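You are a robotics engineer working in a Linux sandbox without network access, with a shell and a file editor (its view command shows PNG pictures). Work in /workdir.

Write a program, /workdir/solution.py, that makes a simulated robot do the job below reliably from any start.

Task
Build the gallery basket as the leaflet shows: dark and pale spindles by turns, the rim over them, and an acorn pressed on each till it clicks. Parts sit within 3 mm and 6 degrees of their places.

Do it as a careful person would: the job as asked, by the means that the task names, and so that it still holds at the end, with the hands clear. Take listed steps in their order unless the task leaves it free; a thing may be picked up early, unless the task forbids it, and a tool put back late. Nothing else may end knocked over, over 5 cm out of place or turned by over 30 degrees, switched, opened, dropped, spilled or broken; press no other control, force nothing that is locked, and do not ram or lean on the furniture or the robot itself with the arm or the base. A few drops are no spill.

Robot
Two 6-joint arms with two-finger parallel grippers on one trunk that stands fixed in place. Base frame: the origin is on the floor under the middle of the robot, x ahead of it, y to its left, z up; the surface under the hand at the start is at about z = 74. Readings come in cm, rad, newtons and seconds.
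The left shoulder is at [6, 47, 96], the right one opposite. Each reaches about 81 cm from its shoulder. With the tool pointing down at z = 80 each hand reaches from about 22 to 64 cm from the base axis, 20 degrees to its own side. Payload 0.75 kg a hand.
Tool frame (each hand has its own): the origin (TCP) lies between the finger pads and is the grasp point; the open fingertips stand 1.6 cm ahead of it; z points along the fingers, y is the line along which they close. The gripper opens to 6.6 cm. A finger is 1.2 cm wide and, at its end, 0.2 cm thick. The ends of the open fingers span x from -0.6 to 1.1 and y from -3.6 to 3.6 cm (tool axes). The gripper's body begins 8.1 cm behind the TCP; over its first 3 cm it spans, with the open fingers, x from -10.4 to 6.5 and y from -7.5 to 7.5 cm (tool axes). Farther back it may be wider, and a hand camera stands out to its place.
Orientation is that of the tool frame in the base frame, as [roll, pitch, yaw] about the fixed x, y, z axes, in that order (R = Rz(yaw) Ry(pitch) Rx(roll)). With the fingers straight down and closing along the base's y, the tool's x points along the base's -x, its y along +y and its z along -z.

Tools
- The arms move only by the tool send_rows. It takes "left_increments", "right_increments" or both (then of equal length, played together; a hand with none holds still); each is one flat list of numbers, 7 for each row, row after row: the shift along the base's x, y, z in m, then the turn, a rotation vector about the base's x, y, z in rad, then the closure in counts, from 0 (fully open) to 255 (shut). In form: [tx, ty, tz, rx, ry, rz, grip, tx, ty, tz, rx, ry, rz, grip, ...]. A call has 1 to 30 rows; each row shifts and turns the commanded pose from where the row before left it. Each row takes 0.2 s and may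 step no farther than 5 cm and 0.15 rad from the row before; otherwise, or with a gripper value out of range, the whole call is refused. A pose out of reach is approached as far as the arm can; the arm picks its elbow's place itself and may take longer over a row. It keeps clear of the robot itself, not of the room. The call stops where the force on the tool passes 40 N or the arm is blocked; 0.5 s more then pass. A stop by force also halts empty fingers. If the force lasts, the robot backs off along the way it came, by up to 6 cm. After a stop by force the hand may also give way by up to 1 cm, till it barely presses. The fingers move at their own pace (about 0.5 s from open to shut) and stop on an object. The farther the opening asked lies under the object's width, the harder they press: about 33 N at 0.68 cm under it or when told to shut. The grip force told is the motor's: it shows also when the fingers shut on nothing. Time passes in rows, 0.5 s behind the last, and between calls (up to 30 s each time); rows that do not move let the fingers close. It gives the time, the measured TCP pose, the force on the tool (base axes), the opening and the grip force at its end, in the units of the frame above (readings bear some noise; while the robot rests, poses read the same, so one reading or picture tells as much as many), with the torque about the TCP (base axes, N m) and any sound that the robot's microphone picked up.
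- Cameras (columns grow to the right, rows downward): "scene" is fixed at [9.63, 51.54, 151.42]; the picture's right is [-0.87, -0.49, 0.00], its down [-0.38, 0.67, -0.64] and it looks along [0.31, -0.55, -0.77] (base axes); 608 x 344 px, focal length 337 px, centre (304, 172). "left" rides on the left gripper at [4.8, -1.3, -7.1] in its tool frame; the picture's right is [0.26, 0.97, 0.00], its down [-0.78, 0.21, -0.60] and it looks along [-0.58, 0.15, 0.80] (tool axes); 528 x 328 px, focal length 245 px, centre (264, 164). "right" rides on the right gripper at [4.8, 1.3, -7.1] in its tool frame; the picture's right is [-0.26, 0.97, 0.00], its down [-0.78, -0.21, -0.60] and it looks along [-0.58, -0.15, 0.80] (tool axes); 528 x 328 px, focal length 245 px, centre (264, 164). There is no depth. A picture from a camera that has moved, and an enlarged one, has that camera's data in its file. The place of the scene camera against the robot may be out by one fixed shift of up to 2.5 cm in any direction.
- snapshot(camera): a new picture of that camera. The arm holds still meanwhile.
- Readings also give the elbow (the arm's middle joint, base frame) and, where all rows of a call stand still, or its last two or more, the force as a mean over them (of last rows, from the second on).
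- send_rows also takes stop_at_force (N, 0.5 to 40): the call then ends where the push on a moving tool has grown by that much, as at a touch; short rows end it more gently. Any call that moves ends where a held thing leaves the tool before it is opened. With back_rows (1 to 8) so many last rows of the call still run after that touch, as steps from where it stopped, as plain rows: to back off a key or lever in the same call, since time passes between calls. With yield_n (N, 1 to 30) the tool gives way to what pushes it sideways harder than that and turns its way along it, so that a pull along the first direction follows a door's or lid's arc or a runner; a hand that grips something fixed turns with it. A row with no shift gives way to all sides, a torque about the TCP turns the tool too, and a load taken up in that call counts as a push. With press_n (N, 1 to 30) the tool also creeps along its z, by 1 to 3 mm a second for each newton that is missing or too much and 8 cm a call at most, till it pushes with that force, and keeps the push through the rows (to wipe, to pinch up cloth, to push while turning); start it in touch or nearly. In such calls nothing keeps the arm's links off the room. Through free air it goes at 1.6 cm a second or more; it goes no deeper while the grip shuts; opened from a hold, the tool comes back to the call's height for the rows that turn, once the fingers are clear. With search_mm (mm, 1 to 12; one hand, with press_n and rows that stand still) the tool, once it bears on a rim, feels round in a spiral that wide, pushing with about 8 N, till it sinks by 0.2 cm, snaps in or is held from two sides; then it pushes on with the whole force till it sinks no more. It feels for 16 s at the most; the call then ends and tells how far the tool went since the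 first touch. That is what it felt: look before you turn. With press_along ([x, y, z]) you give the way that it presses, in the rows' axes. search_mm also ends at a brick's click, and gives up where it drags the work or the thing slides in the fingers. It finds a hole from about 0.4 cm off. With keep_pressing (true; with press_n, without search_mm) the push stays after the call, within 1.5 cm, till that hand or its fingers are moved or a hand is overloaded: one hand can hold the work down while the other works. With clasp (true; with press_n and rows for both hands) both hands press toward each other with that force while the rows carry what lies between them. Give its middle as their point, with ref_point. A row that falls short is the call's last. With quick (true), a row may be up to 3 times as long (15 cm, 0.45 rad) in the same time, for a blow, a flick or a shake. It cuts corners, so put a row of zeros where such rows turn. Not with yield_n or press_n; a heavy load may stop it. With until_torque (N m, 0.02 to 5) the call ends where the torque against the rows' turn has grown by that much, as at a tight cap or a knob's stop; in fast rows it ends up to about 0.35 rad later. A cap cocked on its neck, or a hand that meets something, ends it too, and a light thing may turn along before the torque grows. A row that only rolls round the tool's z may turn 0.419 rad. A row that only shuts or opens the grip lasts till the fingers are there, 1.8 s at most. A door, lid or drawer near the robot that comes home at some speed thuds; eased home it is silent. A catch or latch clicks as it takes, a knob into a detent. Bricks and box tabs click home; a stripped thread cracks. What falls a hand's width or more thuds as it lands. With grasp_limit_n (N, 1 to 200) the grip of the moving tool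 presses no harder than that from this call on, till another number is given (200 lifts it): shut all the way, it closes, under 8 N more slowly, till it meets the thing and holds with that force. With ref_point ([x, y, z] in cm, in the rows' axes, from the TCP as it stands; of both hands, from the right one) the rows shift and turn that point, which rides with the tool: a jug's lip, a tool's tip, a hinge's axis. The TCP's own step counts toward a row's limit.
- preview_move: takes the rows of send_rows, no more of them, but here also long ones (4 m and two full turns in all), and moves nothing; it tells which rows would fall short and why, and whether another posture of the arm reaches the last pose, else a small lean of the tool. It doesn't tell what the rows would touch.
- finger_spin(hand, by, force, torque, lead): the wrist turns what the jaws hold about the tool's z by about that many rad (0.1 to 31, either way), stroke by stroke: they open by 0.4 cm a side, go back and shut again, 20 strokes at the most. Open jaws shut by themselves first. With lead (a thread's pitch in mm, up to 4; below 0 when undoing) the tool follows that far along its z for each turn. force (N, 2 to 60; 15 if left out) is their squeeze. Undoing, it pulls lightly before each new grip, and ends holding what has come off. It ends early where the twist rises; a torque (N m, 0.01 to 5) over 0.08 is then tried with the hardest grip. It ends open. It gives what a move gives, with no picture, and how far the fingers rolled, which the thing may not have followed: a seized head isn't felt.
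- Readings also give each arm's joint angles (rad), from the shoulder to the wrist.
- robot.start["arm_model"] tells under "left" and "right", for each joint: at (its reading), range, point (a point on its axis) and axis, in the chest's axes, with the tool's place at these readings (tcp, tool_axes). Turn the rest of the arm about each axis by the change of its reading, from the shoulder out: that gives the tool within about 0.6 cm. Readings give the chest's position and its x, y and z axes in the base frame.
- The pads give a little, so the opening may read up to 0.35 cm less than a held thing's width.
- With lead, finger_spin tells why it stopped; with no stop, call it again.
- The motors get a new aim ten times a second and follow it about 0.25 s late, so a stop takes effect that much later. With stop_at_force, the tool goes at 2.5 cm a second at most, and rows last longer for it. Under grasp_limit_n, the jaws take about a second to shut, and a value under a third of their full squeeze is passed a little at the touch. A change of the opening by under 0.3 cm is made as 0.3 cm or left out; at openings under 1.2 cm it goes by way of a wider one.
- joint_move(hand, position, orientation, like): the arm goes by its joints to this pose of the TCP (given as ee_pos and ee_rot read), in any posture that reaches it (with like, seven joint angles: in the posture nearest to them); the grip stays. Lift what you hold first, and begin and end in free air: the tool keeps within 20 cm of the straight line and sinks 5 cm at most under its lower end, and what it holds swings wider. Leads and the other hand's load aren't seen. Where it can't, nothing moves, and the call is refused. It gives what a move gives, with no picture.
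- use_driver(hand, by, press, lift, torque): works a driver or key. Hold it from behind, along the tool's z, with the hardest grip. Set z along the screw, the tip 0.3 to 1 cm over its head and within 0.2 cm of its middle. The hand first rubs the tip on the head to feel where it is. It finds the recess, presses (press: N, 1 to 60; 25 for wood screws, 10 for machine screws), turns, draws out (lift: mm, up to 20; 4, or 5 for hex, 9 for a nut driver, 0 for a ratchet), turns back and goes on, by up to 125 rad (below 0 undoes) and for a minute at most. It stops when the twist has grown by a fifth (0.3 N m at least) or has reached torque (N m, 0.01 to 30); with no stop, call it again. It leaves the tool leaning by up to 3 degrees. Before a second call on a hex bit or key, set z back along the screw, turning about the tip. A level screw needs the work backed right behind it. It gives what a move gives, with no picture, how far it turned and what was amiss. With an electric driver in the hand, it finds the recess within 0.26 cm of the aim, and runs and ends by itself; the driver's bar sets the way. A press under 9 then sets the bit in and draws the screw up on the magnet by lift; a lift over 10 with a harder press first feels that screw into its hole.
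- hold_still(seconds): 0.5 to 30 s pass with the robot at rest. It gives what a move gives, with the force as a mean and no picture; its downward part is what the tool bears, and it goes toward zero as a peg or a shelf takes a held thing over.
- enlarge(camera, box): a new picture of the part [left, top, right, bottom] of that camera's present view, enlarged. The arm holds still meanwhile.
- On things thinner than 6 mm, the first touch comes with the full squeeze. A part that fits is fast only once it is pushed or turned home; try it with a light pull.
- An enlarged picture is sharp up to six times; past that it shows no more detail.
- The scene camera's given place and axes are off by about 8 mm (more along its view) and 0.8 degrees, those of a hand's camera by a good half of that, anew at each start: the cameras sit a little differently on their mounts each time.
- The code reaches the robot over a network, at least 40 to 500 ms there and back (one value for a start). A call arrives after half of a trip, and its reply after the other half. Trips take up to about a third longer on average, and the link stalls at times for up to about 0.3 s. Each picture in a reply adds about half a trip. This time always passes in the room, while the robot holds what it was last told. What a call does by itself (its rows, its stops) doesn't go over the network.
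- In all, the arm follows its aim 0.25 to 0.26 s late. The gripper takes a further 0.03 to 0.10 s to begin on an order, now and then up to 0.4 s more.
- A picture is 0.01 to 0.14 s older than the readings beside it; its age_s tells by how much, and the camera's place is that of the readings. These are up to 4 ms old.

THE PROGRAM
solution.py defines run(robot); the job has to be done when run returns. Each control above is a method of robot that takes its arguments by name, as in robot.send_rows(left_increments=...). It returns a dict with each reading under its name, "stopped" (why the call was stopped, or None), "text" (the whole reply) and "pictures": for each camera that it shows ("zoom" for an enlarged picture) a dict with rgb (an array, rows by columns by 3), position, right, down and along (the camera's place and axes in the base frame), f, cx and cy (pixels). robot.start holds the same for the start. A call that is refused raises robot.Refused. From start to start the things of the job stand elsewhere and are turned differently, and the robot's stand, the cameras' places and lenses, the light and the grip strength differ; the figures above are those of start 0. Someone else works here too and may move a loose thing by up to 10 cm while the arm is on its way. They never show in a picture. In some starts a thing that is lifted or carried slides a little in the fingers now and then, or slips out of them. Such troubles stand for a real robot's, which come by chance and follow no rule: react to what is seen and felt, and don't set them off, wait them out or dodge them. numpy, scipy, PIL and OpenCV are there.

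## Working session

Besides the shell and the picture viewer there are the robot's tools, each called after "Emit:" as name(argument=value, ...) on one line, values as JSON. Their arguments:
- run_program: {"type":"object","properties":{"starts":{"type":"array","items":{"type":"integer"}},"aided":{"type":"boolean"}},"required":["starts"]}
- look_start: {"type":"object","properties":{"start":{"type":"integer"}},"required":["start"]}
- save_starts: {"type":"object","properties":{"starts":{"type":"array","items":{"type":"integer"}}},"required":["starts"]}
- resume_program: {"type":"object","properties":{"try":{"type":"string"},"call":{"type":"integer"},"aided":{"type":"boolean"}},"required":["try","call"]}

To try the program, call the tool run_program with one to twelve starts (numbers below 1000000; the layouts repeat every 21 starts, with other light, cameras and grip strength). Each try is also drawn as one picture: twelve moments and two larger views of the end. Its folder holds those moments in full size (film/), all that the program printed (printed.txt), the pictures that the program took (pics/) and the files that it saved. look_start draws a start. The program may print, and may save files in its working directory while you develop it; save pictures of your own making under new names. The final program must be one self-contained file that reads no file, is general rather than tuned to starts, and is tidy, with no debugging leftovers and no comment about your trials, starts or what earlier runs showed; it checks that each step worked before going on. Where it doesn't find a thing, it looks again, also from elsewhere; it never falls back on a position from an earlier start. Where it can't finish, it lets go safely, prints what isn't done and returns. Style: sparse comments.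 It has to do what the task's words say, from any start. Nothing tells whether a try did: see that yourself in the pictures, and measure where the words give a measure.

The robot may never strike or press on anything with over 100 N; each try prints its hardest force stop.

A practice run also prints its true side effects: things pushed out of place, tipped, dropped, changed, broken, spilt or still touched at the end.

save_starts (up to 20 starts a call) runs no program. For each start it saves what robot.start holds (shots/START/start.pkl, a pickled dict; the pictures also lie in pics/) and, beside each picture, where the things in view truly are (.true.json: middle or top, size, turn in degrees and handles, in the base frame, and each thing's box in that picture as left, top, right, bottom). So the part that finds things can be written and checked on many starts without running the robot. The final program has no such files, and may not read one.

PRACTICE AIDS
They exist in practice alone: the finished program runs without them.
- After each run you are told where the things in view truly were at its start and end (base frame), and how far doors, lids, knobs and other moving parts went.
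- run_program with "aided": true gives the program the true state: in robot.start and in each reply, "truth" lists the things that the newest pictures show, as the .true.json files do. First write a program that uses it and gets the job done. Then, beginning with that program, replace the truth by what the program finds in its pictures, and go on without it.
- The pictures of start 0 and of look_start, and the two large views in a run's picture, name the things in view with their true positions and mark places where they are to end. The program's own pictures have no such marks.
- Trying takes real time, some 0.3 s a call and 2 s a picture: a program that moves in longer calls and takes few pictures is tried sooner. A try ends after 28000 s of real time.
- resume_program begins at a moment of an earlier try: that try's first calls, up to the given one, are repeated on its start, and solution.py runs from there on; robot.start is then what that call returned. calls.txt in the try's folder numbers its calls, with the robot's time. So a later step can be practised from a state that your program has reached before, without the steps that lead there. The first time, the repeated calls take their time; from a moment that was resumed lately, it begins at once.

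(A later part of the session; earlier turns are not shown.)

```bash
cd /workdir; cat src/30_arm.py src/35_room.py
```

```text
OPEN = 6.6

# Doubt about an arm's errors: joint zeros, sag of four joints, base shift, camera shift and camera turn.
ERROR_SPREAD = np.r_[0.03, 0.02, 0.02, 0.03, 0.03, 0.05, 0.005, 0.005, 0.006, 0.006, 0.1, 0.1, 0.3,
                     0.4, 0.4, 0.9, 0.007, 0.007, 0.007]
JOINT_PLAY = np.array([0.004, 0.014, 0.01, 0.003, 0.005, 0.003])
JOINT_STIFFNESS = np.array([4300, 26000, 22000, 1000, 3700, 1000])  # N cm per rad


class Arm:
    """One arm. Poses given to it are true poses; it corrects them for its estimated errors."""

    def __init__(self, robot, side):
        self.robot, self.side, self.reply = robot, side, robot.start
        self.sign = 1 if side == "left" else -1
        self.chain = Chain(robot.start, side)
        self.base = self.chain.shoulder
        self.mount = inv(read_pose(robot.start, side)) @ camera_pose(robot.start["pictures"][side])
        self.lens = robot.start["pictures"][side]
        self.errors = np.zeros(len(ERROR_SPREAD))
        self.q = self.chain.ik(read_pose(robot.start, side), np.zeros(6))
        self.aim, self.slack, self.grip, self.casts = self.q.copy(), JOINT_PLAY / 2, 0, []
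        self.load, self.hold, self.width, self.parked = None, None, 0.0, False

    def sag(self, q):
        T, axes, points = self.chain.fk(q, True)
        lever = (axes * np.cross(T[:3, 3] - 10 * T[:3, 2] - points, -UP)).sum(1)
        return lever[1:5] / (50, 30, 10, 10)

    def bent(self, q):
        return self.errors[:6] + np.r_[0, self.errors[6:10] * self.sag(q), 0]

    def tool(self, q=None):
        q = self.q if q is None else q
        return shifted(self.chain.fk(q + self.bent(q)), self.errors[10:13])

    def tip(self):
        return apply(self.tool(), TIP)

    def burden(self):
        return apply(self.hold, self.load.hull()) if self.load else None

    def true_mount(self):
        return self.mount @ pose(self.errors[13:16], rot(self.errors[16:19]))

    def camera(self, q):
        """The camera's pose and how it changes with the errors."""
        tool = self.tool(q)
        T = tool @ self.true_mount()
        J = self.chain.jacobian(q + self.bent(q), T[:3, 3] - self.errors[10:13])
        return T, np.hstack([J, J[:, 1:5] * self.sag(q), np.eye(6)[:, :3], np.kron(np.eye(2), (tool @ self.mount)[:3, :3])])

    def solve(self, T, near=None):
        q = self.chain.ik(shifted(T, -self.errors[10:13]), self.q if near is None else near)
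        return q - self.bent(q)

    def posture(self, T):
        return self.solve(T, np.zeros(6))

    def comfort(self, T):
        return self.chain.comfort(self.posture(T))

    def outward(self, p):
        return heading(np.asarray(p)[:2] - self.base[:2])

    @property
    def opening(self):
        return self.reply[self.side + "_grip_width"]

    @property
    def force(self):
        return np.array(self.reply.get(self.side + "_mean force", self.reply[self.side + "_wrist_force"]))

    def play(self, aims, rest=0, **options):
        """Sends the command through these postures."""
        rows, before = [], self.chain.fk(self.aim)
        for aim in aims:
            after = self.chain.fk(aim)
            d = between(before, after)
            n = int(max(np.linalg.norm(d[:3]) / 4.9, np.linalg.norm(d[3:]) / 0.149)) + 1
            rows += [[*(d[:3] / (100 * n)), *(d[3:] / n), self.grip]] * n
            before = after
        rows += [[0] * 6 + [self.grip]] * rest
        goal = aims[-1] if len(aims) else self.aim
        for first in range(0, len(rows), 30):
            increments = [float(v) for row in rows[first:first + 30] for v in row]
            self.reply = self.robot.send_rows(**{self.side + "_increments": increments}, **options)
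            if self.reply["stopped"]:
                break
        q = self.chain.ik(read_pose(self.reply, self.side), self.q if self.reply["stopped"] else goal)
        if self.reply["stopped"]:
            goal = q
        self.slack = np.clip(self.slack - (goal - self.aim) + (q - self.q), 0, self.play_band(q))
        self.q, self.aim, self.parked = q, goal.copy(), False
        if self.reply["stopped"]:
            raise Trouble("the %s arm was stopped: %s" % (self.side, self.reply["stopped"]))

    def play_band(self, q):
        """How far each joint's command can reverse before friction lets the joint follow."""
        return JOINT_PLAY + np.eye(6)[1] * 0.022 * self.sag(q)[0]

    def follow(self, postures, **options):
        """Moves through postures, carrying the present lag along and taking up the joints' play."""
        start, slack, last, aims = self.q, self.slack, self.q, []
        for q in postures:
            moved = abs(q - last) > JOINT_PLAY / 4
            slack, last = np.where(moved, (q < last) * self.play_band(q), slack), np.where(moved, q, last)
            aims.append(self.aim + self.slack + q - start - slack)
            aims[-1][2] = max(aims[-1][2], 0.05)
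        self.play(aims, **options)
        self.slack = np.where(np.ptp([start] + postures, axis=0) > 0.15, slack, self.slack)

    def line(self, T, pace=3.0, **options):
        here = self.tool()
        d = between(here, T)
        n = int(max(np.linalg.norm(d[:3]) / pace, np.linalg.norm(d[3:]) / 0.12)) + 1
        postures = [self.q]
        for k in range(n):
            postures.append(self.solve(nudge(here, d * (k + 1) / n), postures[-1]))
        self.follow(postures[1:], **options)

    def rise(self, height, pace=3.0):
        self.line(shifted(self.tool(), UP * height), pace)

    def swing(self, q, **options):
        """Moves by the joints, easing in and out."""
        path = [self.chain.fk(self.q + (q - self.q) * u) for u in np.linspace(0, 1, 9)]
        steps = abs(np.array([between(a, b) for a, b in zip(path, path[1:])]))
        n = int(1.25 * 8 * max(np.linalg.norm(steps[:, :3], axis=1).max() / 4.5,
                               np.linalg.norm(steps[:, 3:], axis=1).max() / 0.14)) + 1
        speed = np.minimum(np.minimum(np.arange(n) + 0.7, n - np.arange(n) - 0.3), 2.0)
        self.follow([self.q + (q - self.q) * u for u in np.cumsum(speed) / speed.sum()], **options)

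    def creep(self, twist, point, **options):
        """A small step of a point that rides with the tool, if need be without reversing the shoulder."""
        J = self.chain.jacobian(self.q + self.bent(self.q), apply(self.tool(), point) - self.errors[10:13])
        step = np.linalg.solve(J, twist)
        if abs(step[1]) < 0.014 and abs(self.slack[1] - (step[1] < 0) * self.play_band(self.q)[1]) > 0.01:
            step = np.linalg.lstsq(J * (1, 0, 1, 1, 1, 1), twist, rcond=None)[0]
        self.follow([self.q + step], **options)

    def settle(self, T, point=TIP, within=0.1, height=0.2, lean=0.025, tries=6):
        """Creeps onto a pose until a point that rides with the tool is in place."""
        for attempt in range(tries + 1):
            shift, turn = apply(T, point) - apply(self.tool(), point), between(self.tool(), T)[3:]
            level, upright = abs(shift[2]) < height, np.linalg.norm(turn) < lean
            good = np.hypot(*shift[:2]) < within and level and upright
            log('    settle', -shift, turn)
            if good or attempt == tries:
                return good
            if np.linalg.norm(shift) > 4:
                raise Trouble("the %s hand did not get to its place" % self.side)
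            self.creep(np.r_[shift * (0.8, 0.8, 0.9 * (not level)), turn * (0.3 if upright else 0.9)], point)

    def lower(self, T, point, give=0.5):
        """Goes straight down in short steps to a pose's height or until blocked; returns the height left."""
        goal, lag, lead = apply(T, point)[2], 0.0, self.aim - self.q
        left = apply(self.tool(), point)[2] - goal
        while left > 0.08 and lag < give:
            aim = max(left - 0.45, -0.1)
            self.creep(np.r_[0, 0, aim - left, 0, 0, 0], point, rest=1)
            left = apply(self.tool(), point)[2] - goal
            lag = max(lag + left - aim, 0)
            log('   lower', apply(self.tool(), point) - apply(T, point), 'lag %.2f' % lag, 'F', self.force)
        if lag > 0.25:
            self.play([self.q + lead])
        return left

    def push(self, force):
        """The change of the joints' command that presses the fingertips straight down."""
        return self.chain.jacobian(self.q, self.tip())[2] * -force / JOINT_STIFFNESS

    def fingers(self, width, **options):
        self.grip = int(round(255 * np.clip(1 - width / OPEN, 0, 1)))
        self.play([], rest=1, **options)

    def look(self, around=None, margin=0.6):
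        """A picture from the hand, enlarged to frame the given points."""
        box = None
        if around is not None:
            C = apply(inv(self.tool() @ self.true_mount()), around)
            size = np.array(self.lens["rgb"].shape[1::-1], float)
            uv = (self.lens["cx"], self.lens["cy"]) + self.lens["f"] * C[:, :2] / np.maximum(C[:, 2:], 1)
            scale = self.lens["f"] / max(C[:, 2].mean(), 1)
            low, high = np.clip(uv.min(0) - margin * scale, 0, size), np.clip(uv.max(0) + margin * scale, 0, size)
            half = size / 2 * max(((high - low) / size).max(), scale / 45, 0.2)
            middle = np.clip((low + high) / 2, half, size - half)
            if half[0] < 0.45 * size[0]:
                box = [int(round(v)) for v in (*(middle - half), *(middle + half))]
        if box:
            picture = self.robot.enlarge(camera=self.side, box=box)["pictures"]["zoom"]
        else:
            picture = self.robot.snapshot(camera=self.side)["pictures"][self.side]
        self.q = self.chain.ik(camera_pose(picture) @ inv(self.mount), self.q)
        view = View(picture, self.tool() @ self.true_mount(), self.tool(), self.opening)
        if not box:
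            tone = tones(view.rgb[::4, ::4]).reshape(-1, 3)
            table = tone[likeness("table", tone) > 0.9]
            if len(table) > 1000:
                self.casts.append(np.median(table, 0) - TABLE_TONE)
        view.arm, view.q, view.cast = self, self.q, np.median(self.casts or [np.zeros(3)], 0)
        return view

    def viewpoint(self, target, R, distance, high=0.25):
        """The tool pose with these axes that shows the target above the fingertips."""
        mount = self.true_mount()
        return pose(target - R @ (mount[:3, 3] + distance * unit(mount[:3, 2] - high * mount[:3, 1])), R)


class Calibration:
    """Estimates both arms' errors from sightings of the dish and the rim on the table."""

    def __init__(self, arms):
        self.arms, self.sightings, self.places, self.cost = arms, [], [], 0.0

    def add(self, view, fit, place=None):
        """Takes in a sighting of a known place, else of a new one; returns that place."""
        turn = np.kron(np.eye(2), view.T[:3, :3].T)
        doubt = turn @ fit.doubt @ turn.T + np.diag([0.03] * 3 + [0.002] * 3) ** 2
        seen = (view.arm, view.q, inv(view.T) @ fit.T, np.linalg.cholesky(np.linalg.inv(doubt)).T)
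        errors, places = [arm.errors for arm in self.arms], self.places
        for where in ([] if place is None else [place]) + [len(places)]:
            self.places = places + [np.r_[fit.T[:2, 3], heading(fit.T[:3, 0])]] * (where == len(places))
            cost = self.solve(self.sightings + [seen + (where,)])
            if cost < self.cost + 45:
                self.sightings.append(seen + (where,))
                self.cost = cost
                return where
            for arm, old in zip(self.arms, errors):
                arm.errors = old
        self.places = places
        return place

    def solve(self, sightings):
        n = len(ERROR_SPREAD)
        for _ in range(4):
            size = 2 * n + 3 * len(self.places)
            rows = [np.eye(size)[:2 * n] / np.tile(ERROR_SPREAD, 2)[:, None]]
            misses = [-arm.errors / ERROR_SPREAD for arm in self.arms]
            for arm, q, relative, weight, place in sightings:
                camera, J = arm.camera(q)
                seen, (x, y, yaw) = camera @ relative, self.places[place]
                yaw = heading(seen[:3, 0]) + wrap(yaw - heading(seen[:3, 0]), np.pi / 4)
                J[:3] += np.cross(J[3:].T, seen[:3, 3] - camera[:3, 3]).T
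                row, first = np.zeros((6, size)), n * self.arms.index(arm)
                row[:, first:first + n] = J
                row[[0, 1, 5], 2 * n + 3 * place + np.arange(3)] = -1
                weight = weight @ np.kron(np.eye(2), camera[:3, :3].T)
                rows.append(weight @ row)
                misses.append(weight @ between(seen, on_table(x, y, yaw)))
            A, b = np.vstack(rows), np.concatenate(misses)
            step = np.linalg.solve(A.T @ A + 1e-9 * np.eye(size), A.T @ b)
            for k, arm in enumerate(self.arms):
                arm.errors = arm.errors + step[k * n:(k + 1) * n]
            self.places = [place + d for place, d in zip(self.places, step[2 * n:].reshape(-1, 3))]
        return ((A @ step - b) ** 2).sum()

    def where(self, place):
        return on_table(*self.places[place])


def hand_points(opening):
    """Points on the hand's hull in the tool frame."""
    points = []
    for z in np.arange(1.6, -6.7, -0.8):
        x0, x1, y0, y1 = (np.interp(-z, -FINGER[:, 0], FINGER[:, k]) for k in (1, 2, 3, 4))
        points += [(x, side * (opening / 2 + y), z) for x in np.linspace(x0, x1, 3) for y in (y0, y1) for side in (1, -1)]
    points += [(x, y, z) for x in (-2.5, 0, 2.5) for y in np.linspace(-7.6, 7.6, 11) for z in (-8, -11)]
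    points += [(x, y, z) for x, z in ((4.2, -8), (5.6, -7.1), (6.6, -8.5)) for y in (-3, -1, 1, 3)]
    points += [(x, y, z) for x, z in ((-4.5, -11), (-6.5, -10.8), (-8.7, -9.5), (-10.8, -11.8)) for y in (-4, -2, 0, 2, 4)]
    return np.vstack([points] + [circle(4.0, z, 10) for z in (-14, -18, -22)])


def posts_at(P, radius, height):
    """Obstacles are upright cylinders: x, y, radius and top."""
    P = np.atleast_2d(P)
    return np.c_[P[:, :2], np.full(len(P), radius), np.broadcast_to(TABLE + height, len(P))]


def clearances(points, posts, most=5.0):
    """Each point's distance from the nearest post."""
    flat = points.reshape(-1, 3)
    low, high, span = flat.min(0) - most, flat.max(0) + most, posts[:, 2:3]
    posts = posts[((posts[:, :2] + span > low[:2]) & (posts[:, :2] - span < high[:2])).all(1) & (posts[:, 3] > low[2])]
    beside = np.hypot(points[..., :1] - posts[:, 0], points[..., 1:2] - posts[:, 1]) - posts[:, 2]
    over = points[..., 2:] - posts[:, 3]
    return np.where(np.minimum(beside, over) > 0, np.hypot(beside, over), np.maximum(beside, over)).min(-1, initial=most)


def pinch(point, R, depth):
    """The tool pose that has the point between its pads, this far behind the fingertips."""
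    return tip_pose(point + R[:, 2] * depth, R)


def spins(n):
    return [pose(R=rot(UP * k * 2 * np.pi / n)) for k in range(n)]


class Part:
    """A part of the basket; its frame has the origin at its foot and z along its axis."""

    def __init__(self, kind, T):
        self.kind, self.T, self.seat, self.home = kind, T, None, False
        self.profile = {"acorn": ACORN, "dish": DISH, "rim": RIM}.get(kind, SPINDLE)
        self.length, self.radius = self.profile[:, 1].max(), self.profile[:, 0].max()
        self.round = kind in ("dish", "rim")
        self.spins, self.holes = spins(8 if self.round else 36), list(range(8))

    @property
    def upright(self):
        return self.T[2, 2] > 0.9

    @property
    def middle(self):
        return apply(self.T, UP * self.length * 0.42)

    def hull(self):
        if self.round:
            return circle(self.radius, 0.0, 32)
        return np.linspace(0, self.length, int(self.length) + 2)[:, None] * UP

    def posts(self):
        if self.round:
            ring = apply(self.T, circle(self.radius - 1.25, self.length, 32))
            ring = posts_at(ring, 1.3, ring[:, 2] - TABLE)
            return np.vstack([ring, posts_at(self.T[:3, 3], 7.0, DISH_FLOOR)]) if self.kind == "dish" else ring
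        P = apply(self.T, self.hull())
        if self.kind != "acorn" and self.upright:
            return np.vstack([posts_at(P[5], 0.85, P[0, 2] + COLLAR - TABLE), posts_at(P[-1], 0.4, P[-1, 2] - TABLE)])
        return posts_at(P, 0.95, P[:, 2] - TABLE + 0.9 * (not self.upright))

    def grips(self):
        """Tool poses in the part's frame, each with the width between the fingers."""
        if self.round:
            wall = toward(np.pi / 8) * HOLE_CIRCLE + UP * 0.6
            return [(pinch(wall, hand_axes(np.pi / 8 + side, 0), 0.35), RIM_OUT - RIM_IN) for side in (np.pi / 2, -np.pi / 2)]
        height, width = (0.8, 1.88) if self.kind == "acorn" else (8.5, 0.78)
        if self.upright:
            depth = 0.35 if self.kind == "acorn" else 0.8
            return [(pinch(UP * height, hand_axes(0, lean), depth), width) for lean in np.arange(-0.2, 0.71, 0.1)]
        grips = [(pinch(UP * height, hand_axes(0, side * (np.pi / 2 - lean)), 0.3 if abs(lean) > 0.5 else 0.5), width)
                 for side in (1, -1) for lean in (0.9, 0.8, 0.7, 0.5, 0.25, 0, -0.25, -0.5, -0.7, -0.85)]
        if self.kind == "acorn":
            grips += [(pinch(UP * 1.21, np.array([side * Y, side * UP, X]).T, 0.4), self.length) for side in (1, -1)]
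        return grips

    def edges(self, eye, step, low=-1.0, high=99.0):
        if self.round:
            return round_model(self.kind, self.holes)(eye, step)
        P, N = outline(self.profile, eye, step)
        keep = (P[:, 2] > low) & (P[:, 2] < high)
        return [(P[keep], N[keep], self.kind)]

    def fit(self, views, T, spread, reach, pivot=None, axes=np.eye(3), **span):
        """Fits the part from the guess T, turning it about a point of its own."""
        pivot = UP * self.length * 0.42 if pivot is None else pivot
        fit = Fit(views, lambda eye, step: [(P - pivot, N, kind) for P, N, kind in self.edges(eye + pivot, step, **span)],
                  T @ pose(pivot), spread, reach, axes)
        fit.T = fit.T @ pose(-pivot)
        return fit


class Room:
    """The table's edges and what stands on it besides the parts of the basket."""

    def __init__(self, views, racks, parts):
        grid = table_grid(1.0)
        x, y = grid[..., 0], grid[..., 1]
        free = np.max([view.sees(grid, margin=0.3) * view.colour("table", grid) for view in views], 0) > 0.8
        self.front, self.left = x[free.mean(1) > 0.4].min(), y[:, free.mean(0) > 0.4].max()
        table = (x > self.front) & (y < self.left)
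        height, known = np.zeros(x.shape), clearances(grid, np.vstack([part.posts() for part in parts])) < 1.5
        for rack in racks:
            along = unit(rack[-1] - rack[0])
            offset = abs((grid - rack.mean(0)) @ np.array([along, np.cross(UP, along)]).T) - (9.6, 2.2)
            height[offset.max(-1) < 0] = RACK_TOP
            known |= offset.max(-1) < 1.7
        other = ndimage.binary_opening(table & ~free & ~known, np.ones((2, 2)))
        # Leaflets are tent cards that lean back from their lower edge.
        paper = ndimage.binary_opening(other & (consensus(views, "paper", grid) > 0.4), np.ones((2, 5)))
        foot = np.where(ndimage.binary_propagation(paper, mask=ndimage.binary_opening(other, np.ones((4, 4)))), x, 99).min(0)
        tent = (x >= foot) * np.minimum(1.75 * (x - ndimage.minimum_filter1d(foot, 7) + 1), 27)
        height = np.maximum(height, np.where(tent > 0, tent, other * (1 + 3 * ndimage.distance_transform_edt(other))))
        self.posts = posts_at(grid[height > 0], 0.7, height[height > 0])
```

```bash
cd /workdir; cat src/40_hands.py
```

```text
class Bench:
    """What is known about the table, and how to look at, take and put down parts on it."""

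    def __init__(self, robot):
        self.arms = self.left, self.right = Arm(robot, "left"), Arm(robot, "right")
        self.room, self.parts = None, []

    def posts(self, *without):
        return np.vstack([self.room.posts] + [part.posts() for part in self.parts if part not in without])

    def leeway(self, T, posts, opening, load=None):
        """Room to spare round a hand at this pose; the farther from the fingertips, the more is kept back."""
        points = hand_points(opening)
        kept = np.clip(0.15 + 0.12 * (TIP[2] - points[:, 2]), 0, 1.1)
        if load is not None:
            points, kept = np.vstack([points, load]), np.r_[kept, np.full(len(load), 0.9)]
        points = apply(T, points)
        return (np.minimum(clearances(points, posts), points[:, 2] - TABLE + 0.45 * (kept < 0.3)) - kept).min()

    def travel(self, arm, T, **options):
        """Goes to a pose by the joints, as high over things as is needed."""
        for other in self.arms:
            if other is not arm and not other.parked:
                self.park(other)
        self.cross(arm, T, **options)

    def cross(self, arm, T, **options):
        start, goal, up = arm.q, arm.posture(T), np.zeros(6)
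        if self.room:
            posts, load = self.posts(arm.load), arm.burden()
            ends = [self.leeway(arm.tool(q), posts, arm.opening, load) for q in (start, goal)]
            shares = np.linspace(0, 1, 17)[1:-1]
            wanted = np.minimum(1.8, np.minimum(ends[0] + 12 * shares, ends[1] + 12 * (1 - shares)) - 0.3)
            while up[1] > -0.5 and not all(
                    self.leeway(arm.tool(start + up + (goal - start) * u), posts, arm.opening, load) > least
                    for u, least in zip(shares, wanted)):
                up[1] -= 0.04
        if up[1]:
            arm.swing(start + up)
            arm.swing(goal + up)
        arm.swing(goal, **options)

    def park(self, arm):
        self.cross(arm, pose(arm.base * (1, 1, 0) + (27, 0, TABLE + 35), hand_axes(0, 0)))
        arm.parked = True

    def lookout(self, arm, target, distance, turn=0.0, tilt=-0.3, roll=0.0, lowest=16):
        """A pose near the one asked for from which the arm sees the target."""
        posts = self.posts(arm.load) if self.room else None
        for k in range(25):
            R = hand_axes(arm.outward(target) + turn * 0.97 ** k, tilt + 0.05 * k) @ rot(UP * roll)
            for more in range(0, 20, 2):
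                T = arm.viewpoint(target, R, distance + more, 0.2)
                if T[2, 3] > TABLE + lowest and (posts is None or self.leeway(T, posts, OPEN, arm.burden()) > 2):
                    if arm.comfort(T) > 0.1:
                        return T
                    break
        return None

    def peer(self, target, distance, lowest=6):
        """Brings the nearer hand's camera to look at a point, with nothing in between if it can."""
        posts, found = self.posts(), []
        for arm in self.arms:
            for turn in (0, 0.6, -0.6, 1.2, -1.2):
                T = self.lookout(arm, target, distance, turn, lowest=lowest) if gap(target, arm.base) < 78 else None
                if T is not None:
                    ray = unit((T @ arm.true_mount())[:3, 3] - target)
                    hidden = clearances(target + ray * np.arange(4, 16)[:, None], posts).min() < 1.2
                    found.append((2 * hidden + 0.01 * gap(target, arm.base) + 0.1 * abs(turn) - ray[2], arm, T))
                    if not hidden:
                        break
        if not found:
            raise Trouble("a part lies out of reach")
        _, arm, T = min(found, key=lambda option: option[0])
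        if arm.grip:
            arm.fingers(OPEN)
        self.travel(arm, T, rest=1)
        return arm

    def refit(self, part, view, shift):
        """Updates a resting part from a close picture; tells whether it is there."""
        if part.round:
            fit = part.fit([view], on_table(*part.T[:2, 3], heading(part.T[:3, 0])), [shift, shift, 0.2, 0.01, 0.01, 0.05], shift)
        elif part.upright:
            hidden = 0 if part.kind == "acorn" else TENON + 0.1
            fit = part.fit([view], part.T, [shift, shift, 0.1, 0.02, 0.02, 1e-3], shift, low=hidden - 0.05)
        else:
            across = unit(np.cross(UP, part.T[:3, 2]))
            fit = part.fit([view], part.T, [shift, shift, 0.15, 1e-3, 0.03, 0.25], shift,
                           axes=np.array([part.T[:3, 2], across, np.cross(part.T[:3, 2], across)]).T)
        log('  refit', part.kind, between(part.T, fit.T), 'share %.2f n %d' % (fit.share, fit.count))
        if fit.share > 0.55 and fit.count > 25:
            part.T = fit.T
        return fit.share > 0.55 and fit.count > 25

    def examine(self, part):
        """Looks at a loose part from close by and finds how it lies."""
        arm = self.peer(part.middle, 19)
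        view = arm.look(apply(part.T, part.hull()), 3.0)
        if part.kind == "acorn":
            patch = part.middle + np.dstack([*np.mgrid[-2.5:2.6:0.1, -2.5:2.6:0.1], np.zeros((51, 51))])
            blobs = peaks(ndimage.uniform_filter(view.colour("acorn", patch), 15), patch, 2.0, 0.5)
            if not blobs:
                raise Trouble("an acorn is not where it was")
            middle = min(blobs, key=lambda blob: gap(blob[0], part.middle))[0]
            fits = [part.fit([view], pose(middle - UP * 0.94), [0.3, 0.3, 0.1, 0.01, 0.01, 1e-3], 0.3)]
            for yaw in np.arange(0, 6.28, np.pi / 6):
                R = rot(UP * yaw) @ rot(Y * np.pi / 2)
                fits.append(part.fit([view], pose(middle - R[:, 2], R), [0.3, 0.3, 0.1, 1e-3, 0.02, 0.3], 0.3,
                                     axes=rot(UP * yaw)))
            log('  examine', np.array([fit.share for fit in fits]))
            part.T = max(fits, key=lambda fit: fit.share).T
        if not self.refit(part, view, 0.8):
            raise Trouble("a part is not where it was")

    def easiest(self, arm, T, grip, spins, posts, opening, lift=3.0):
        """The cost and the tool pose of the easiest turn about its axis to grip a part that is at T."""
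        options = []
        for spin in spins:
            tool = T @ spin @ grip
            if tool[2, 2] < -0.55 and abs(tool[2, 1]) < 0.4:
                q = arm.posture(tool)
                comfort = min(arm.chain.comfort(q), arm.comfort(shifted(tool, UP * lift)))
                if comfort > 0:
                    options.append((1 + tool[2, 2] + 6 * tool[2, 1] ** 2 + 0.04 * abs(q[5]) + 0.1 * abs(q[3])
                                    + 1.5 * max(0.25 - comfort, 0) + 0.3 * max(0.9 - q[2], 0), tool))
        best = (np.inf, None)
        for cost, tool in sorted(options, key=lambda option: option[0]):
            if cost > best[0]:
                break
            leeway = self.leeway(tool, posts, opening)
            if leeway > 0 and cost + max(0.5 - leeway, 0) < best[0]:
                best = (cost + max(0.5 - leeway, 0), tool)
        return best

    def plan(self, part, goals):
        """The easiest way to take a part to one of the poses that goals(arm) gives: arm, grip, width and goal."""
        posts, takes, best = self.posts(part), [], (np.inf, None)
        for arm in self.arms:
            if gap(part.T[:3, 3], arm.base) < 80:
                for grip, width in part.grips():
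                    cost, tool = self.easiest(arm, part.T, grip, part.spins, posts, width + 1.4)
                    takes += [(cost, arm, tool, width)] * (tool is not None)
        known = {}
        for cost, arm, tool, width in sorted(takes, key=lambda take: take[0]):
            if cost > best[0]:
                break
            grip = inv(part.T) @ tool
            for goal in known.get(arm) or known.setdefault(arm, goals(arm)):
                more = self.easiest(arm, goal, grip, part.spins, posts, width + 1.4)[0]
                if cost + more < best[0]:
                    best = (cost + more, (arm, grip, width, goal))
                if more < np.inf:
                    break
        log('plan', part.kind, part.T[:3, 3], part.T[:3, 2], 'cost %.2f' % best[0], best[1] and (best[1][0].side, (part.T @ best[1][1])[:3, 2], best[1][3][:3, 3]))
        return best[1]

    def take(self, arm, part, grip, width):
        """Picks a part up, looking at it twice on the way."""
        def at(distance):
            T = part.T @ grip
            tips = apply(T, hand_points(width + 1.4))[:, 2].min() - TABLE
            return shifted(T, unit(UP - T[:3, 2]) * distance + UP * max(0.08 - tips, 0))

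        def check(shift):
            if not self.refit(part, arm.look(apply(part.T, part.hull()), 1.5), shift):
                raise Trouble("a part is not where it was")
            if arm.comfort(at(0)) < -0.1:
                raise Trouble("a part lies out of reach")

        over = 2.0 if part.round or part.kind == "acorn" else 2.5
        arm.fingers(min(width + 3.0, OPEN))
        self.travel(arm, at(over + 2.5), rest=1)
        check(0.8)
        for _ in range(3):
            arm.line(at(over + 0.2), 1.0)
            arm.settle(at(over), within=0.25, height=0.4, lean=0.04)
            check(0.3)
            arm.fingers(width + 1.4)
            arm.line(at(0.8), 0.7)
            arm.settle(at(0.5), within=0.2, height=0.3, tries=2)
            arm.settle(at(0.03), within=0.15, height=0.13, tries=5)
            log('  at grip', between(at(0), arm.tool()))
            arm.grip = 255
            arm.play([], rest=4)
            log('  gripped', arm.opening, between(at(0), arm.tool()))
            if -0.4 < arm.opening - width < 0.15:
                break
            arm.fingers(width + 1.4)
        else:
            raise Trouble("the fingers did not close on the part as expected")
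        arm.load, arm.hold, arm.width = part, inv(arm.tool()) @ part.T, arm.opening
        arm.hold[1, 3] -= apply(arm.hold @ grip, TIP)[1]
        arm.rise(3.5, 0.6)

    def feel(self, arm):
        """Finds how the part sits in the fingers now."""
        part = arm.load
        if arm.opening < arm.width - 0.45:
            raise Trouble("a part slipped out of the fingers")
        T, axes = arm.tool() @ arm.hold, arm.tool()[:3, :3]
        pivot = apply(inv(arm.hold), TIP - UP * 0.5)
        view = arm.look(apply(T, part.hull()), 2.0)
        fits = []
        for turn in (0, 0.1, -0.1, 0.22, -0.22, 0.36, -0.36, 0.55, -0.55):
            guess = nudge(T @ pose(pivot), np.r_[0, 0, 0, axes[:, 1] * turn]) @ pose(-pivot)
            fits.append(part.fit([view], guess, [0.2, 0.1, 0.2, 0.04, 0.1, 0.03], 0.6, pivot, axes))
            if fits[-1].share > 0.75:
                break
        fit = max(fits, key=lambda fit: fit.share)
        log('  in hand', between(arm.hold, inv(arm.tool()) @ fit.T), 'shares', np.array([fit.share for fit in fits]), fit.count)
        if fit.share < 0.5:
            raise Trouble("the part in the fingers is not to be seen")
        arm.hold = inv(arm.tool()) @ fit.T

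    def holding_at(self, arm, goal):
        """The tool pose nearest to the present one that has the held part at the goal, whatever its turn."""
        T = arm.tool() @ arm.hold
        R = turn_onto(T[:3, 2], goal[:3, 2]) @ T[:3, :3]
        if arm.load.round:
            R = rot(UP * wrap(heading(goal[:3, 0]) - heading(R[:, 0]), np.pi / 4)) @ R
        return pose(goal[:3, 3], R) @ inv(arm.hold)

    def carry(self, arm, goal, height):
        """Brings the held part to this height over the goal."""
        part = arm.load
        tool = self.easiest(arm, goal, inv(arm.hold), part.spins, self.posts(part), arm.width + 0.8)[1]
        if tool is None:
            raise Trouble("the part cannot be put in its place as it is held")
        self.travel(arm, shifted(tool, UP * height), rest=1)

    def release(self, arm, T):
        part, arm.load = arm.load, None
        part.T = T
        arm.fingers(arm.width + 1.3)
        arm.rise(3.5, 0.7)

    def enter(self, arm, aim, mouth):
        """Brings the held part down to its place, which aim(arm) finds, from the height where it first can touch."""
        for attempt in range(10):
            if attempt % 2 == 0:
                goal = aim(arm)
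                self.feel(arm)
                T, foot = self.holding_at(arm, goal), arm.hold[:3, 3]
                if arm.comfort(T) < -0.12:
                    raise Trouble("the part cannot be put in its place as it is held")
            arm.line(shifted(T, UP * (mouth + 0.9)), 0.7)
            arm.settle(shifted(T, UP * (mouth + 0.4)), foot, within=0.09)
            log('  hover', apply(arm.tool(), foot) - goal[:3, 3] - UP * mouth)
            if arm.lower(shifted(T, UP * (mouth - 0.7)), foot) < 0.25:
                log('  entered', attempt)
                return T, goal
            log('  missed')
            arm.rise(1.5 + 1.3 * (attempt % 2), 0.7)
        raise Trouble("the part would not go into its place")
```

```bash
cd /workdir; cat src/50_job.py exp/r1.py exp/r2.py exp/dev.py
```

```text
SURVEY = ((32, 42), (50, 40), (64, 24), (48, 18), (32, 18), (34, -4), (56, -2))


class Job(Bench):
    def __init__(self, robot):
        super().__init__(robot)
        self.calibration = Calibration(self.arms)
        self.dish = self.rim = self.site = None

    def all_of(self, *kinds):
        return [part for part in self.parts if part.kind in kinds]

    def sight(self, view, places):
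        """Uses the dish or the rim, where the picture shows them well, to calibrate the arm."""
        for kind in places:
            T, score = spot_round(view, kind)
            fit = fit_round(view, kind, T, 1.5, 0.05) if score > 0.3 else None
            if fit and fit.share > 0.65 and fit.count > 120:
                places[kind] = self.calibration.add(view, fit, places[kind])

    def survey(self, places):
        views = []
        for arm in self.arms:
            if arm.grip:
                arm.fingers(OPEN)
            for x, y in SURVEY:
                T = self.lookout(arm, np.array([x, arm.sign * y, TABLE]), 42, lowest=27)
                if T is not None:
                    self.travel(arm, T, rest=1)
                    views.append(arm.look())
                    self.sight(views[-1], places)
        return views

    def calibrate(self, places, dish):
        for arm in sorted(self.arms, key=lambda arm: arm.parked):
            if arm.grip:
                arm.fingers(OPEN)
            for turn, tilt, roll, distance in ((0, -0.1, 1.5, 27), (0.7, 0.3, 0, 26), (0, 0.45, 0, 27), (-0.7, 0.3, 0, 26),
                                               (0, -0.1, -1.5, 26), (0, 0.5, -2.6, 25), (0, -0.3, 0, 24)):
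                T = self.lookout(arm, dish[:3, 3] + UP * DISH_TOP, distance, turn, tilt, roll)
                if T is not None:
                    self.travel(arm, T, rest=1)
                    self.sight(arm.look(apply(dish, circle(DISH_R, 1, 16)), 2.5), places)

    def begin(self):
        """Calibrates the arms and maps the table."""
        for arm in self.arms:
            arm.rise(max(0, TABLE + 32 - arm.tool()[2, 3]))
        places = {"dish": None, "rim": None}
        views = self.survey(places)
        if None in places.values():
            raise Trouble("the dish or the rim is not to be seen")
        self.calibrate(places, self.calibration.where(places["dish"]))
        for view in views:
            view.T, view.tool = view.arm.camera(view.q)[0], view.arm.tool(view.q)
            view.cast = np.median(view.arm.casts, 0)
        racks = [find_rack(views, kind) for kind in ("dark", "pale")]
        if any(rack is None for rack in racks):
            raise Trouble("a rack of spindles is not to be seen")
        self.parts = [Part(kind, self.calibration.where(place)) for kind, place in places.items()]
        self.dish, self.rim = self.parts
        for kind, rack in zip(("dark", "pale"), racks):
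            self.parts += [Part(kind, pose(foot + UP * (RACK_TOP - TENON))) for foot in rack]
        self.parts += [Part("acorn", on_table(*p[:2])) for p, _ in find_acorns(views)[:8]]
        self.room = Room(views, racks, self.parts)
        self.site = self.choose_site()
        log('begin', 'dish', self.dish.T[:3, 3], 'rim', self.rim.T[:3, 3], 'site', self.site, 'acorns', np.array([p.T[:2, 3] for p in self.all_of('acorn')]).round(1).tolist())

    def route(self, site):
        return np.linspace(self.dish.T[:3, 3], site, 12)

    def choose_site(self):
        """A place for the dish where both hands reach all its holes, with a free way to it."""
        posts, here = self.posts(self.dish, *self.all_of("acorn")), self.dish.T[:3, 3]
        sites = [here] + [np.array([x, y, TABLE]) for x in np.arange(11.5, 24) + self.room.front for y in range(-10, 11)]

        def cost(site):
            reach = max(gap(site, self.left.base) - 2, gap(site, self.right.base))
            way = clearances(self.route(site)[3:], posts, 15).min() - DISH_R if site is not here else 9
            return max(reach, 54) + 0.3 * max(self.room.front + 17 - site[0], 0) + 2 * (site is not here) \
                + 0.03 * gap(site, here) + 10 * max(1.5 - way, 0)
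        return min(sites, key=cost)

    def spots(self, arm, part):
        """Free places on the table where this arm works well, the best first."""
        grid = table_grid(2.0).reshape(-1, 3)
        grid = grid[(grid[:, 0] > self.room.front + 4) & (grid[:, 1] < self.room.left - 5) & (gap(grid, arm.base) < 56)]
        posts = np.vstack([self.posts(part), posts_at(self.route(self.site), DISH_R + 4, 11)])
        space = clearances(grid, posts, 9)
        score = 10 - 0.05 * abs(gap(grid, arm.base) - 40) - 0.01 * gap(grid, part.middle) + 0.15 * space \
            - 0.15 * np.maximum(self.room.front + 10 - grid[:, 0], 0) - 0.04 * np.maximum(abs(grid[:, 1]) - 30, 0)
        return [p for p, _ in peaks(score * (space > 3.5), grid, 6.0, 1.0)[:5]]

    def set_down(self, arm, goal):
        self.carry(arm, goal, 2.5)
        self.feel(arm)
        T = self.holding_at(arm, goal)
        arm.line(shifted(T, UP * 0.6), 0.7)
        arm.settle(shifted(T, UP * 0.5), within=0.3, tries=2)
        arm.lower(shifted(T, UP * 0.03), arm.hold[:3, 3], 0.3)
        self.release(arm, arm.tool() @ arm.hold)

    def move_acorn(self, acorn):
        """Stands an acorn on a free spot or, failing that, lays it down where it is easier to take."""
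        def standing(arm):
            return [pose(p) for p in self.spots(arm, acorn)]

        def lying(arm):
            return [pose(p + UP * 0.94, rot(UP * (arm.outward(p) + np.pi + turn)) @ rot(Y * np.pi / 2))
                    for p in self.spots(arm, acorn)[:3] for turn in (0, 0.5, -0.5, 1.0, -1.0)]

        way = self.plan(acorn, standing) or self.plan(acorn, lying)
        if not way:
            raise Trouble("an acorn cannot be taken where it lies")
        arm, grip, width, goal = way
        self.take(arm, acorn, grip, width)
        self.set_down(arm, goal)
        acorn.T = on_table(*acorn.middle[:2])

    def centre_dish(self):
        """Clears the way and draws the dish to its site with a fingertip in its hollow."""
        for acorn in self.all_of("acorn"):
            if gap(self.route(self.site), acorn.middle).min() < DISH_R + 2.5 or gap(self.site, acorn.middle) < DISH_R + 5:
                self.examine(acorn)
                self.move_acorn(acorn)
                return
        arm = self.peer(self.dish.middle, 26, 14)
        if not self.refit(self.dish, arm.look(apply(self.dish.T, self.dish.hull()), 2.5), 1.0):
            raise Trouble("the dish is not where it was")
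        way, posts = unit((self.site - self.dish.T[:3, 3]) * (1, 1, 0)), self.posts(self.dish)
        ends = [on_table(*p[:2], height=DISH_FLOOR) for p in
                (self.dish.T[:3, 3] + way * (RECESS_R - 1.8), self.site + way * (RECESS_R - 1.0))]
        options = []
        for arm in self.arms:
            for lean in (0, 0.2, 0.4, 0.6):
                grip = tip_pose(UP * 0.5 * lean, hand_axes(0, lean))
                costs, poses = zip(*(self.easiest(arm, T, grip, spins(36), posts, 0) for T in ends))
                options.append((sum(costs), arm, poses))
        cost, arm, (first, last) = min(options, key=lambda option: option[0])
        if cost == np.inf:
            raise Trouble("the dish cannot be drawn nearer")
        arm.fingers(0)
        self.travel(arm, shifted(first, UP * 3), rest=1)
        arm.settle(shifted(first, UP * 1.5), within=0.25, height=0.5)
        floor = arm.lower(shifted(first, -UP * 0.6), TIP, 0.4) - 0.6
        log('tow', arm.side, 'floor', floor + DISH_FLOOR, first[:3, 2], last[:3, 2])
        here, count = arm.tool(), int(gap(first[:3, 3], last[:3, 3]) / 2.5) + 1
        for k in range(count):
            arm.line(nudge(here, between(here, shifted(last, UP * floor)) * (k + 1) / count), 0.6)
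            log('  towing', arm.tip(), arm.force)
        arm.line(shifted(arm.tool(), UP * 4 - way * 0.5), 1.0)
        self.dish.T = on_table(*self.site[:2], heading(self.dish.T[:3, 0]))
        places = {"dish": None}
        self.calibrate(places, self.dish.T)
        if places["dish"] is None:
            raise Trouble("the dish is not to be seen")
        self.dish.T = self.calibration.where(places["dish"])
        log('towed', self.dish.T[:3, 3], self.site)

    def place_of(self, kind, hole):
        """Where a part belongs on the dish."""
        height = DISH_TOP - TENON + {"rim": COLLAR, "acorn": COLLAR + RIM_TOP}.get(kind, 0)
        return self.dish.T @ pose(HOLES[hole] * (kind != "rim") + UP * height)

    def seated(self, *kinds):
        return [part for part in self.all_of(*kinds) if part.seat is not None]

    def find_basket(self, view, shift, point):
        """Updates the dish and all that is built on it, if the picture tells well where the point on it is."""
        built = [self.dish] + self.seated("dark", "pale", "rim", "acorn")
        frames = [inv(self.dish.T) @ part.T for part in built]

        def model(eye, step):
            return [(apply(frame, P), N @ frame[:3, :3].T, kind) for part, frame in zip(built, frames)
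                    for P, N, kind in part.edges(apply(inv(frame), eye), step, low=TENON * (part.profile is SPINDLE))]

        guess = on_table(*self.dish.T[:2, 3], heading(self.dish.T[:3, 0]))
        fit = Fit([view], model, guess, [shift, shift, 0.2, 0.01, 0.01, 0.05], shift)
        log('  basket', between(guess, fit.T), 'share %.2f n %d doubt %.3f' % (fit.share, fit.count, fit.doubt_at(point)))
        if fit.share < 0.4 or fit.count < 50 or fit.doubt_at(point) > 0.06:
            return False
        for part, frame in zip(built, frames):
            part.T = fit.T @ frame
        return True

    def aim(self, arm, hole):
        """Finds the held part's place from just above it, or else from farther back."""
        goal, here = self.place_of(arm.load.kind, hole), arm.tool()
        if not self.find_basket(arm.look(), 1.0, goal[:3, 3]):
            T = self.lookout(arm, self.dish.middle + UP * 2, 24, tilt=np.arccos(-here[2, 2]) - 0.3, lowest=10)
            if T is not None:
                self.travel(arm, T, rest=1)
            if not self.find_basket(arm.look(), 1.5, goal[:3, 3]):
                raise Trouble("the basket is not where it was")
            self.travel(arm, shifted(here, (self.place_of(arm.load.kind, hole) - goal)[:3, 3]), rest=1)
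        return self.place_of(arm.load.kind, hole)

    def set_spindle(self, kind):
        taken = {part.seat: part.kind for part in self.seated("dark", "pale")}
        rings = apply(self.dish.T, HOLES)
        first = min(hole for hole in taken if taken[hole] == "dark") if taken else gap(rings, self.left.base).argmax()
        holes = [hole for hole in range((first + (kind == "pale")) % 2, 8, 2) if hole not in taken]

        def goals(arm):
            return [self.place_of(kind, hole) for hole in sorted(holes, key=lambda hole: -gap(rings[hole], arm.base))]

        for spindle in self.all_of(kind):
            way = spindle.seat is None and self.plan(spindle, goals)
            if way:
                break
        else:
            raise Trouble("no %s spindle can be taken" % kind)
        arm, grip, width, goal = way
        hole = gap(rings, goal[:3, 3]).argmin()
        self.take(arm, spindle, grip, width)
        self.carry(arm, goal, TENON + 2.5)
        T, goal = self.enter(arm, lambda arm: self.aim(arm, hole), TENON)
        left = arm.lower(T, arm.hold[:3, 3])
        log('  seated', left)
        self.release(arm, goal)
        spindle.seat = hole
        self.dish.holes.remove(hole)

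    def set_rim(self):
        way = self.plan(self.rim, lambda arm: [self.place_of("rim", 0)])
        if not way:
            raise Trouble("the rim cannot be taken")
        arm, grip, width, goal = way
        self.take(arm, self.rim, grip, width)
        self.feel(arm)
        self.carry(arm, goal, PEG + 2.5)
        T, goal = self.enter(arm, lambda arm: self.aim(arm, 0), PEG)
        left = arm.lower(T, arm.hold[:3, 3])
        log('  seated', left)
        self.release(arm, goal)
        self.rim.seat = 0

    def set_acorn(self):
        tops = apply(self.dish.T, HOLES)
        holes = set(range(8)) - {acorn.seat for acorn in self.seated("acorn")}

        def goals(arm):
            return [self.place_of("acorn", hole) for hole in sorted(holes, key=lambda hole: gap(tops[hole], arm.base))]

        loose = [acorn for acorn in self.all_of("acorn") if acorn.seat is None]
        acorn = min(loose, key=lambda acorn: gap(acorn.middle, self.dish.middle))
        self.examine(acorn)
        way = acorn.upright and self.plan(acorn, goals)
        if not way:
            return self.move_acorn(acorn)
        arm, grip, width, goal = way
        hole = gap(tops, goal[:3, 3]).argmin()
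        self.take(arm, acorn, grip, width)
        self.carry(arm, goal, PEG - RIM_TOP + 2.5)
        T, goal = self.enter(arm, lambda arm: self.aim(arm, hole), PEG - RIM_TOP)
        before = arm.aim
        for force in (5, 10, 15, 20, 25, 30):
            arm.play([before + arm.push(force)], rest=2)
            log('  push', force, apply(arm.tool(), arm.hold[:3, 3]) - goal[:3, 3], arm.force, arm.opening, arm.reply["text"][-80:].split("\n")[-1])
        arm.play([before])
        self.release(arm, goal)
        acorn.seat = hole

    def step(self):
        """Does the next piece of work; tells whether there was any."""
        if gap(self.dish.T[:3, 3], self.site) > 3:
            self.centre_dish()
        elif len(self.seated("dark")) < 4:
            self.set_spindle("dark")
        elif len(self.seated("pale")) < 4:
            self.set_spindle("pale")
        elif self.rim.seat is None:
            self.set_rim()
        elif len(self.seated("acorn")) < 8:
            self.set_acorn()
        else:
            return False
        return True


def run(robot):
    import traceback
    robot = Recorder(robot)
    job = Job(robot)
    try:
        job.begin()
        checkpoint(job, 'begun')
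        while job.step():
            checkpoint(job, 't=%.0f' % max(a.reply['time'] for a in job.arms))
    except Exception as e:
        log(traceback.format_exc()); print('FAILED', repr(e))
    finally:
        save_rec(robot)
        _pickle.dump([a.errors for a in job.arms], open('errors.pkl', 'wb'))


def run(robot):
    import traceback
    robot = Recorder(robot)
    job = restore(robot, RUN, CK)
    for a in job.arms: a.slack = np.zeros(6) + a.slack * (np.eye(6)[1] if np.ndim(a.slack) == 0 else 1)
    try:
        for _ in range(STEPS):
            if not job.step(): break
            checkpoint(job, 't=%.0f' % max(a.reply['time'] for a in job.arms))
    except Exception as e:
        log(traceback.format_exc()); print('FAILED', repr(e))
    finally:
        save_rec(robot)
        _pickle.dump([a.errors for a in job.arms], open('errors.pkl', 'wb'))


import pickle as _pickle, os as _os, time as _time, copy as _copy
np.set_printoptions(precision=2, suppress=True, linewidth=220)
_LOG = open('log.txt', 'w', buffering=1)
def log(*a): print('[%d]' % (_BASE[0] + len(_REC)), *a, file=_LOG)
_REC = []
class Recorder:
    def __init__(self, robot):
        self._r = robot; self.start = robot.start; self.Refused = robot.Refused; self.truth = robot.start.get('truth')
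    def __getattr__(self, name):
        def call(**kw):
            r = getattr(self._r, name)(**kw)
            slim = {k: v for k, v in r.items() if k != 'pictures'}
            slim['pictures'] = {c: {k: (cv2.imencode('.png', v)[1] if k == 'rgb' else v) for k, v in p.items()} for c, p in r.get('pictures', {}).items()}
            _REC.append((name, kw, slim)); self.truth = r.get('truth', self.truth)
            if r.get('stopped'): log('STOP', r['stopped'])
            for k, v in r.items():
                if 'sound' in k or 'heard' in k: log('SOUND', k, v)
            return r
        return call
def save_rec(robot): _pickle.dump((robot.start, _REC, _BASE[0]), open('rec.pkl', 'wb'))

class _Pick(_pickle.Pickler):
    def persistent_id(self, o):
        if isinstance(o, type) and o.__name__ in globals() and globals()[o.__name__] is o and o.__module__ == __name__: return o.__name__
        if isinstance(o, Recorder): return '@robot'
class _Unpick(_pickle.Unpickler):
    def persistent_load(self, i): return self.robot if i == '@robot' else globals()[i]
_BASE = [0]
def checkpoint(job, tag=''):
    n = _BASE[0] + len(_REC)
    with open('ck_%d.pkl' % n, 'wb') as f: _Pick(f).dump(job)
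    log('checkpoint', n, tag)
def restore(robot, run, n):
    u = _Unpick(open(_os.path.join('/workdir/runs', run, 'ck_%d.pkl' % n), 'rb')); u.robot = robot
    _BASE[0] = n
    return u.load()
```

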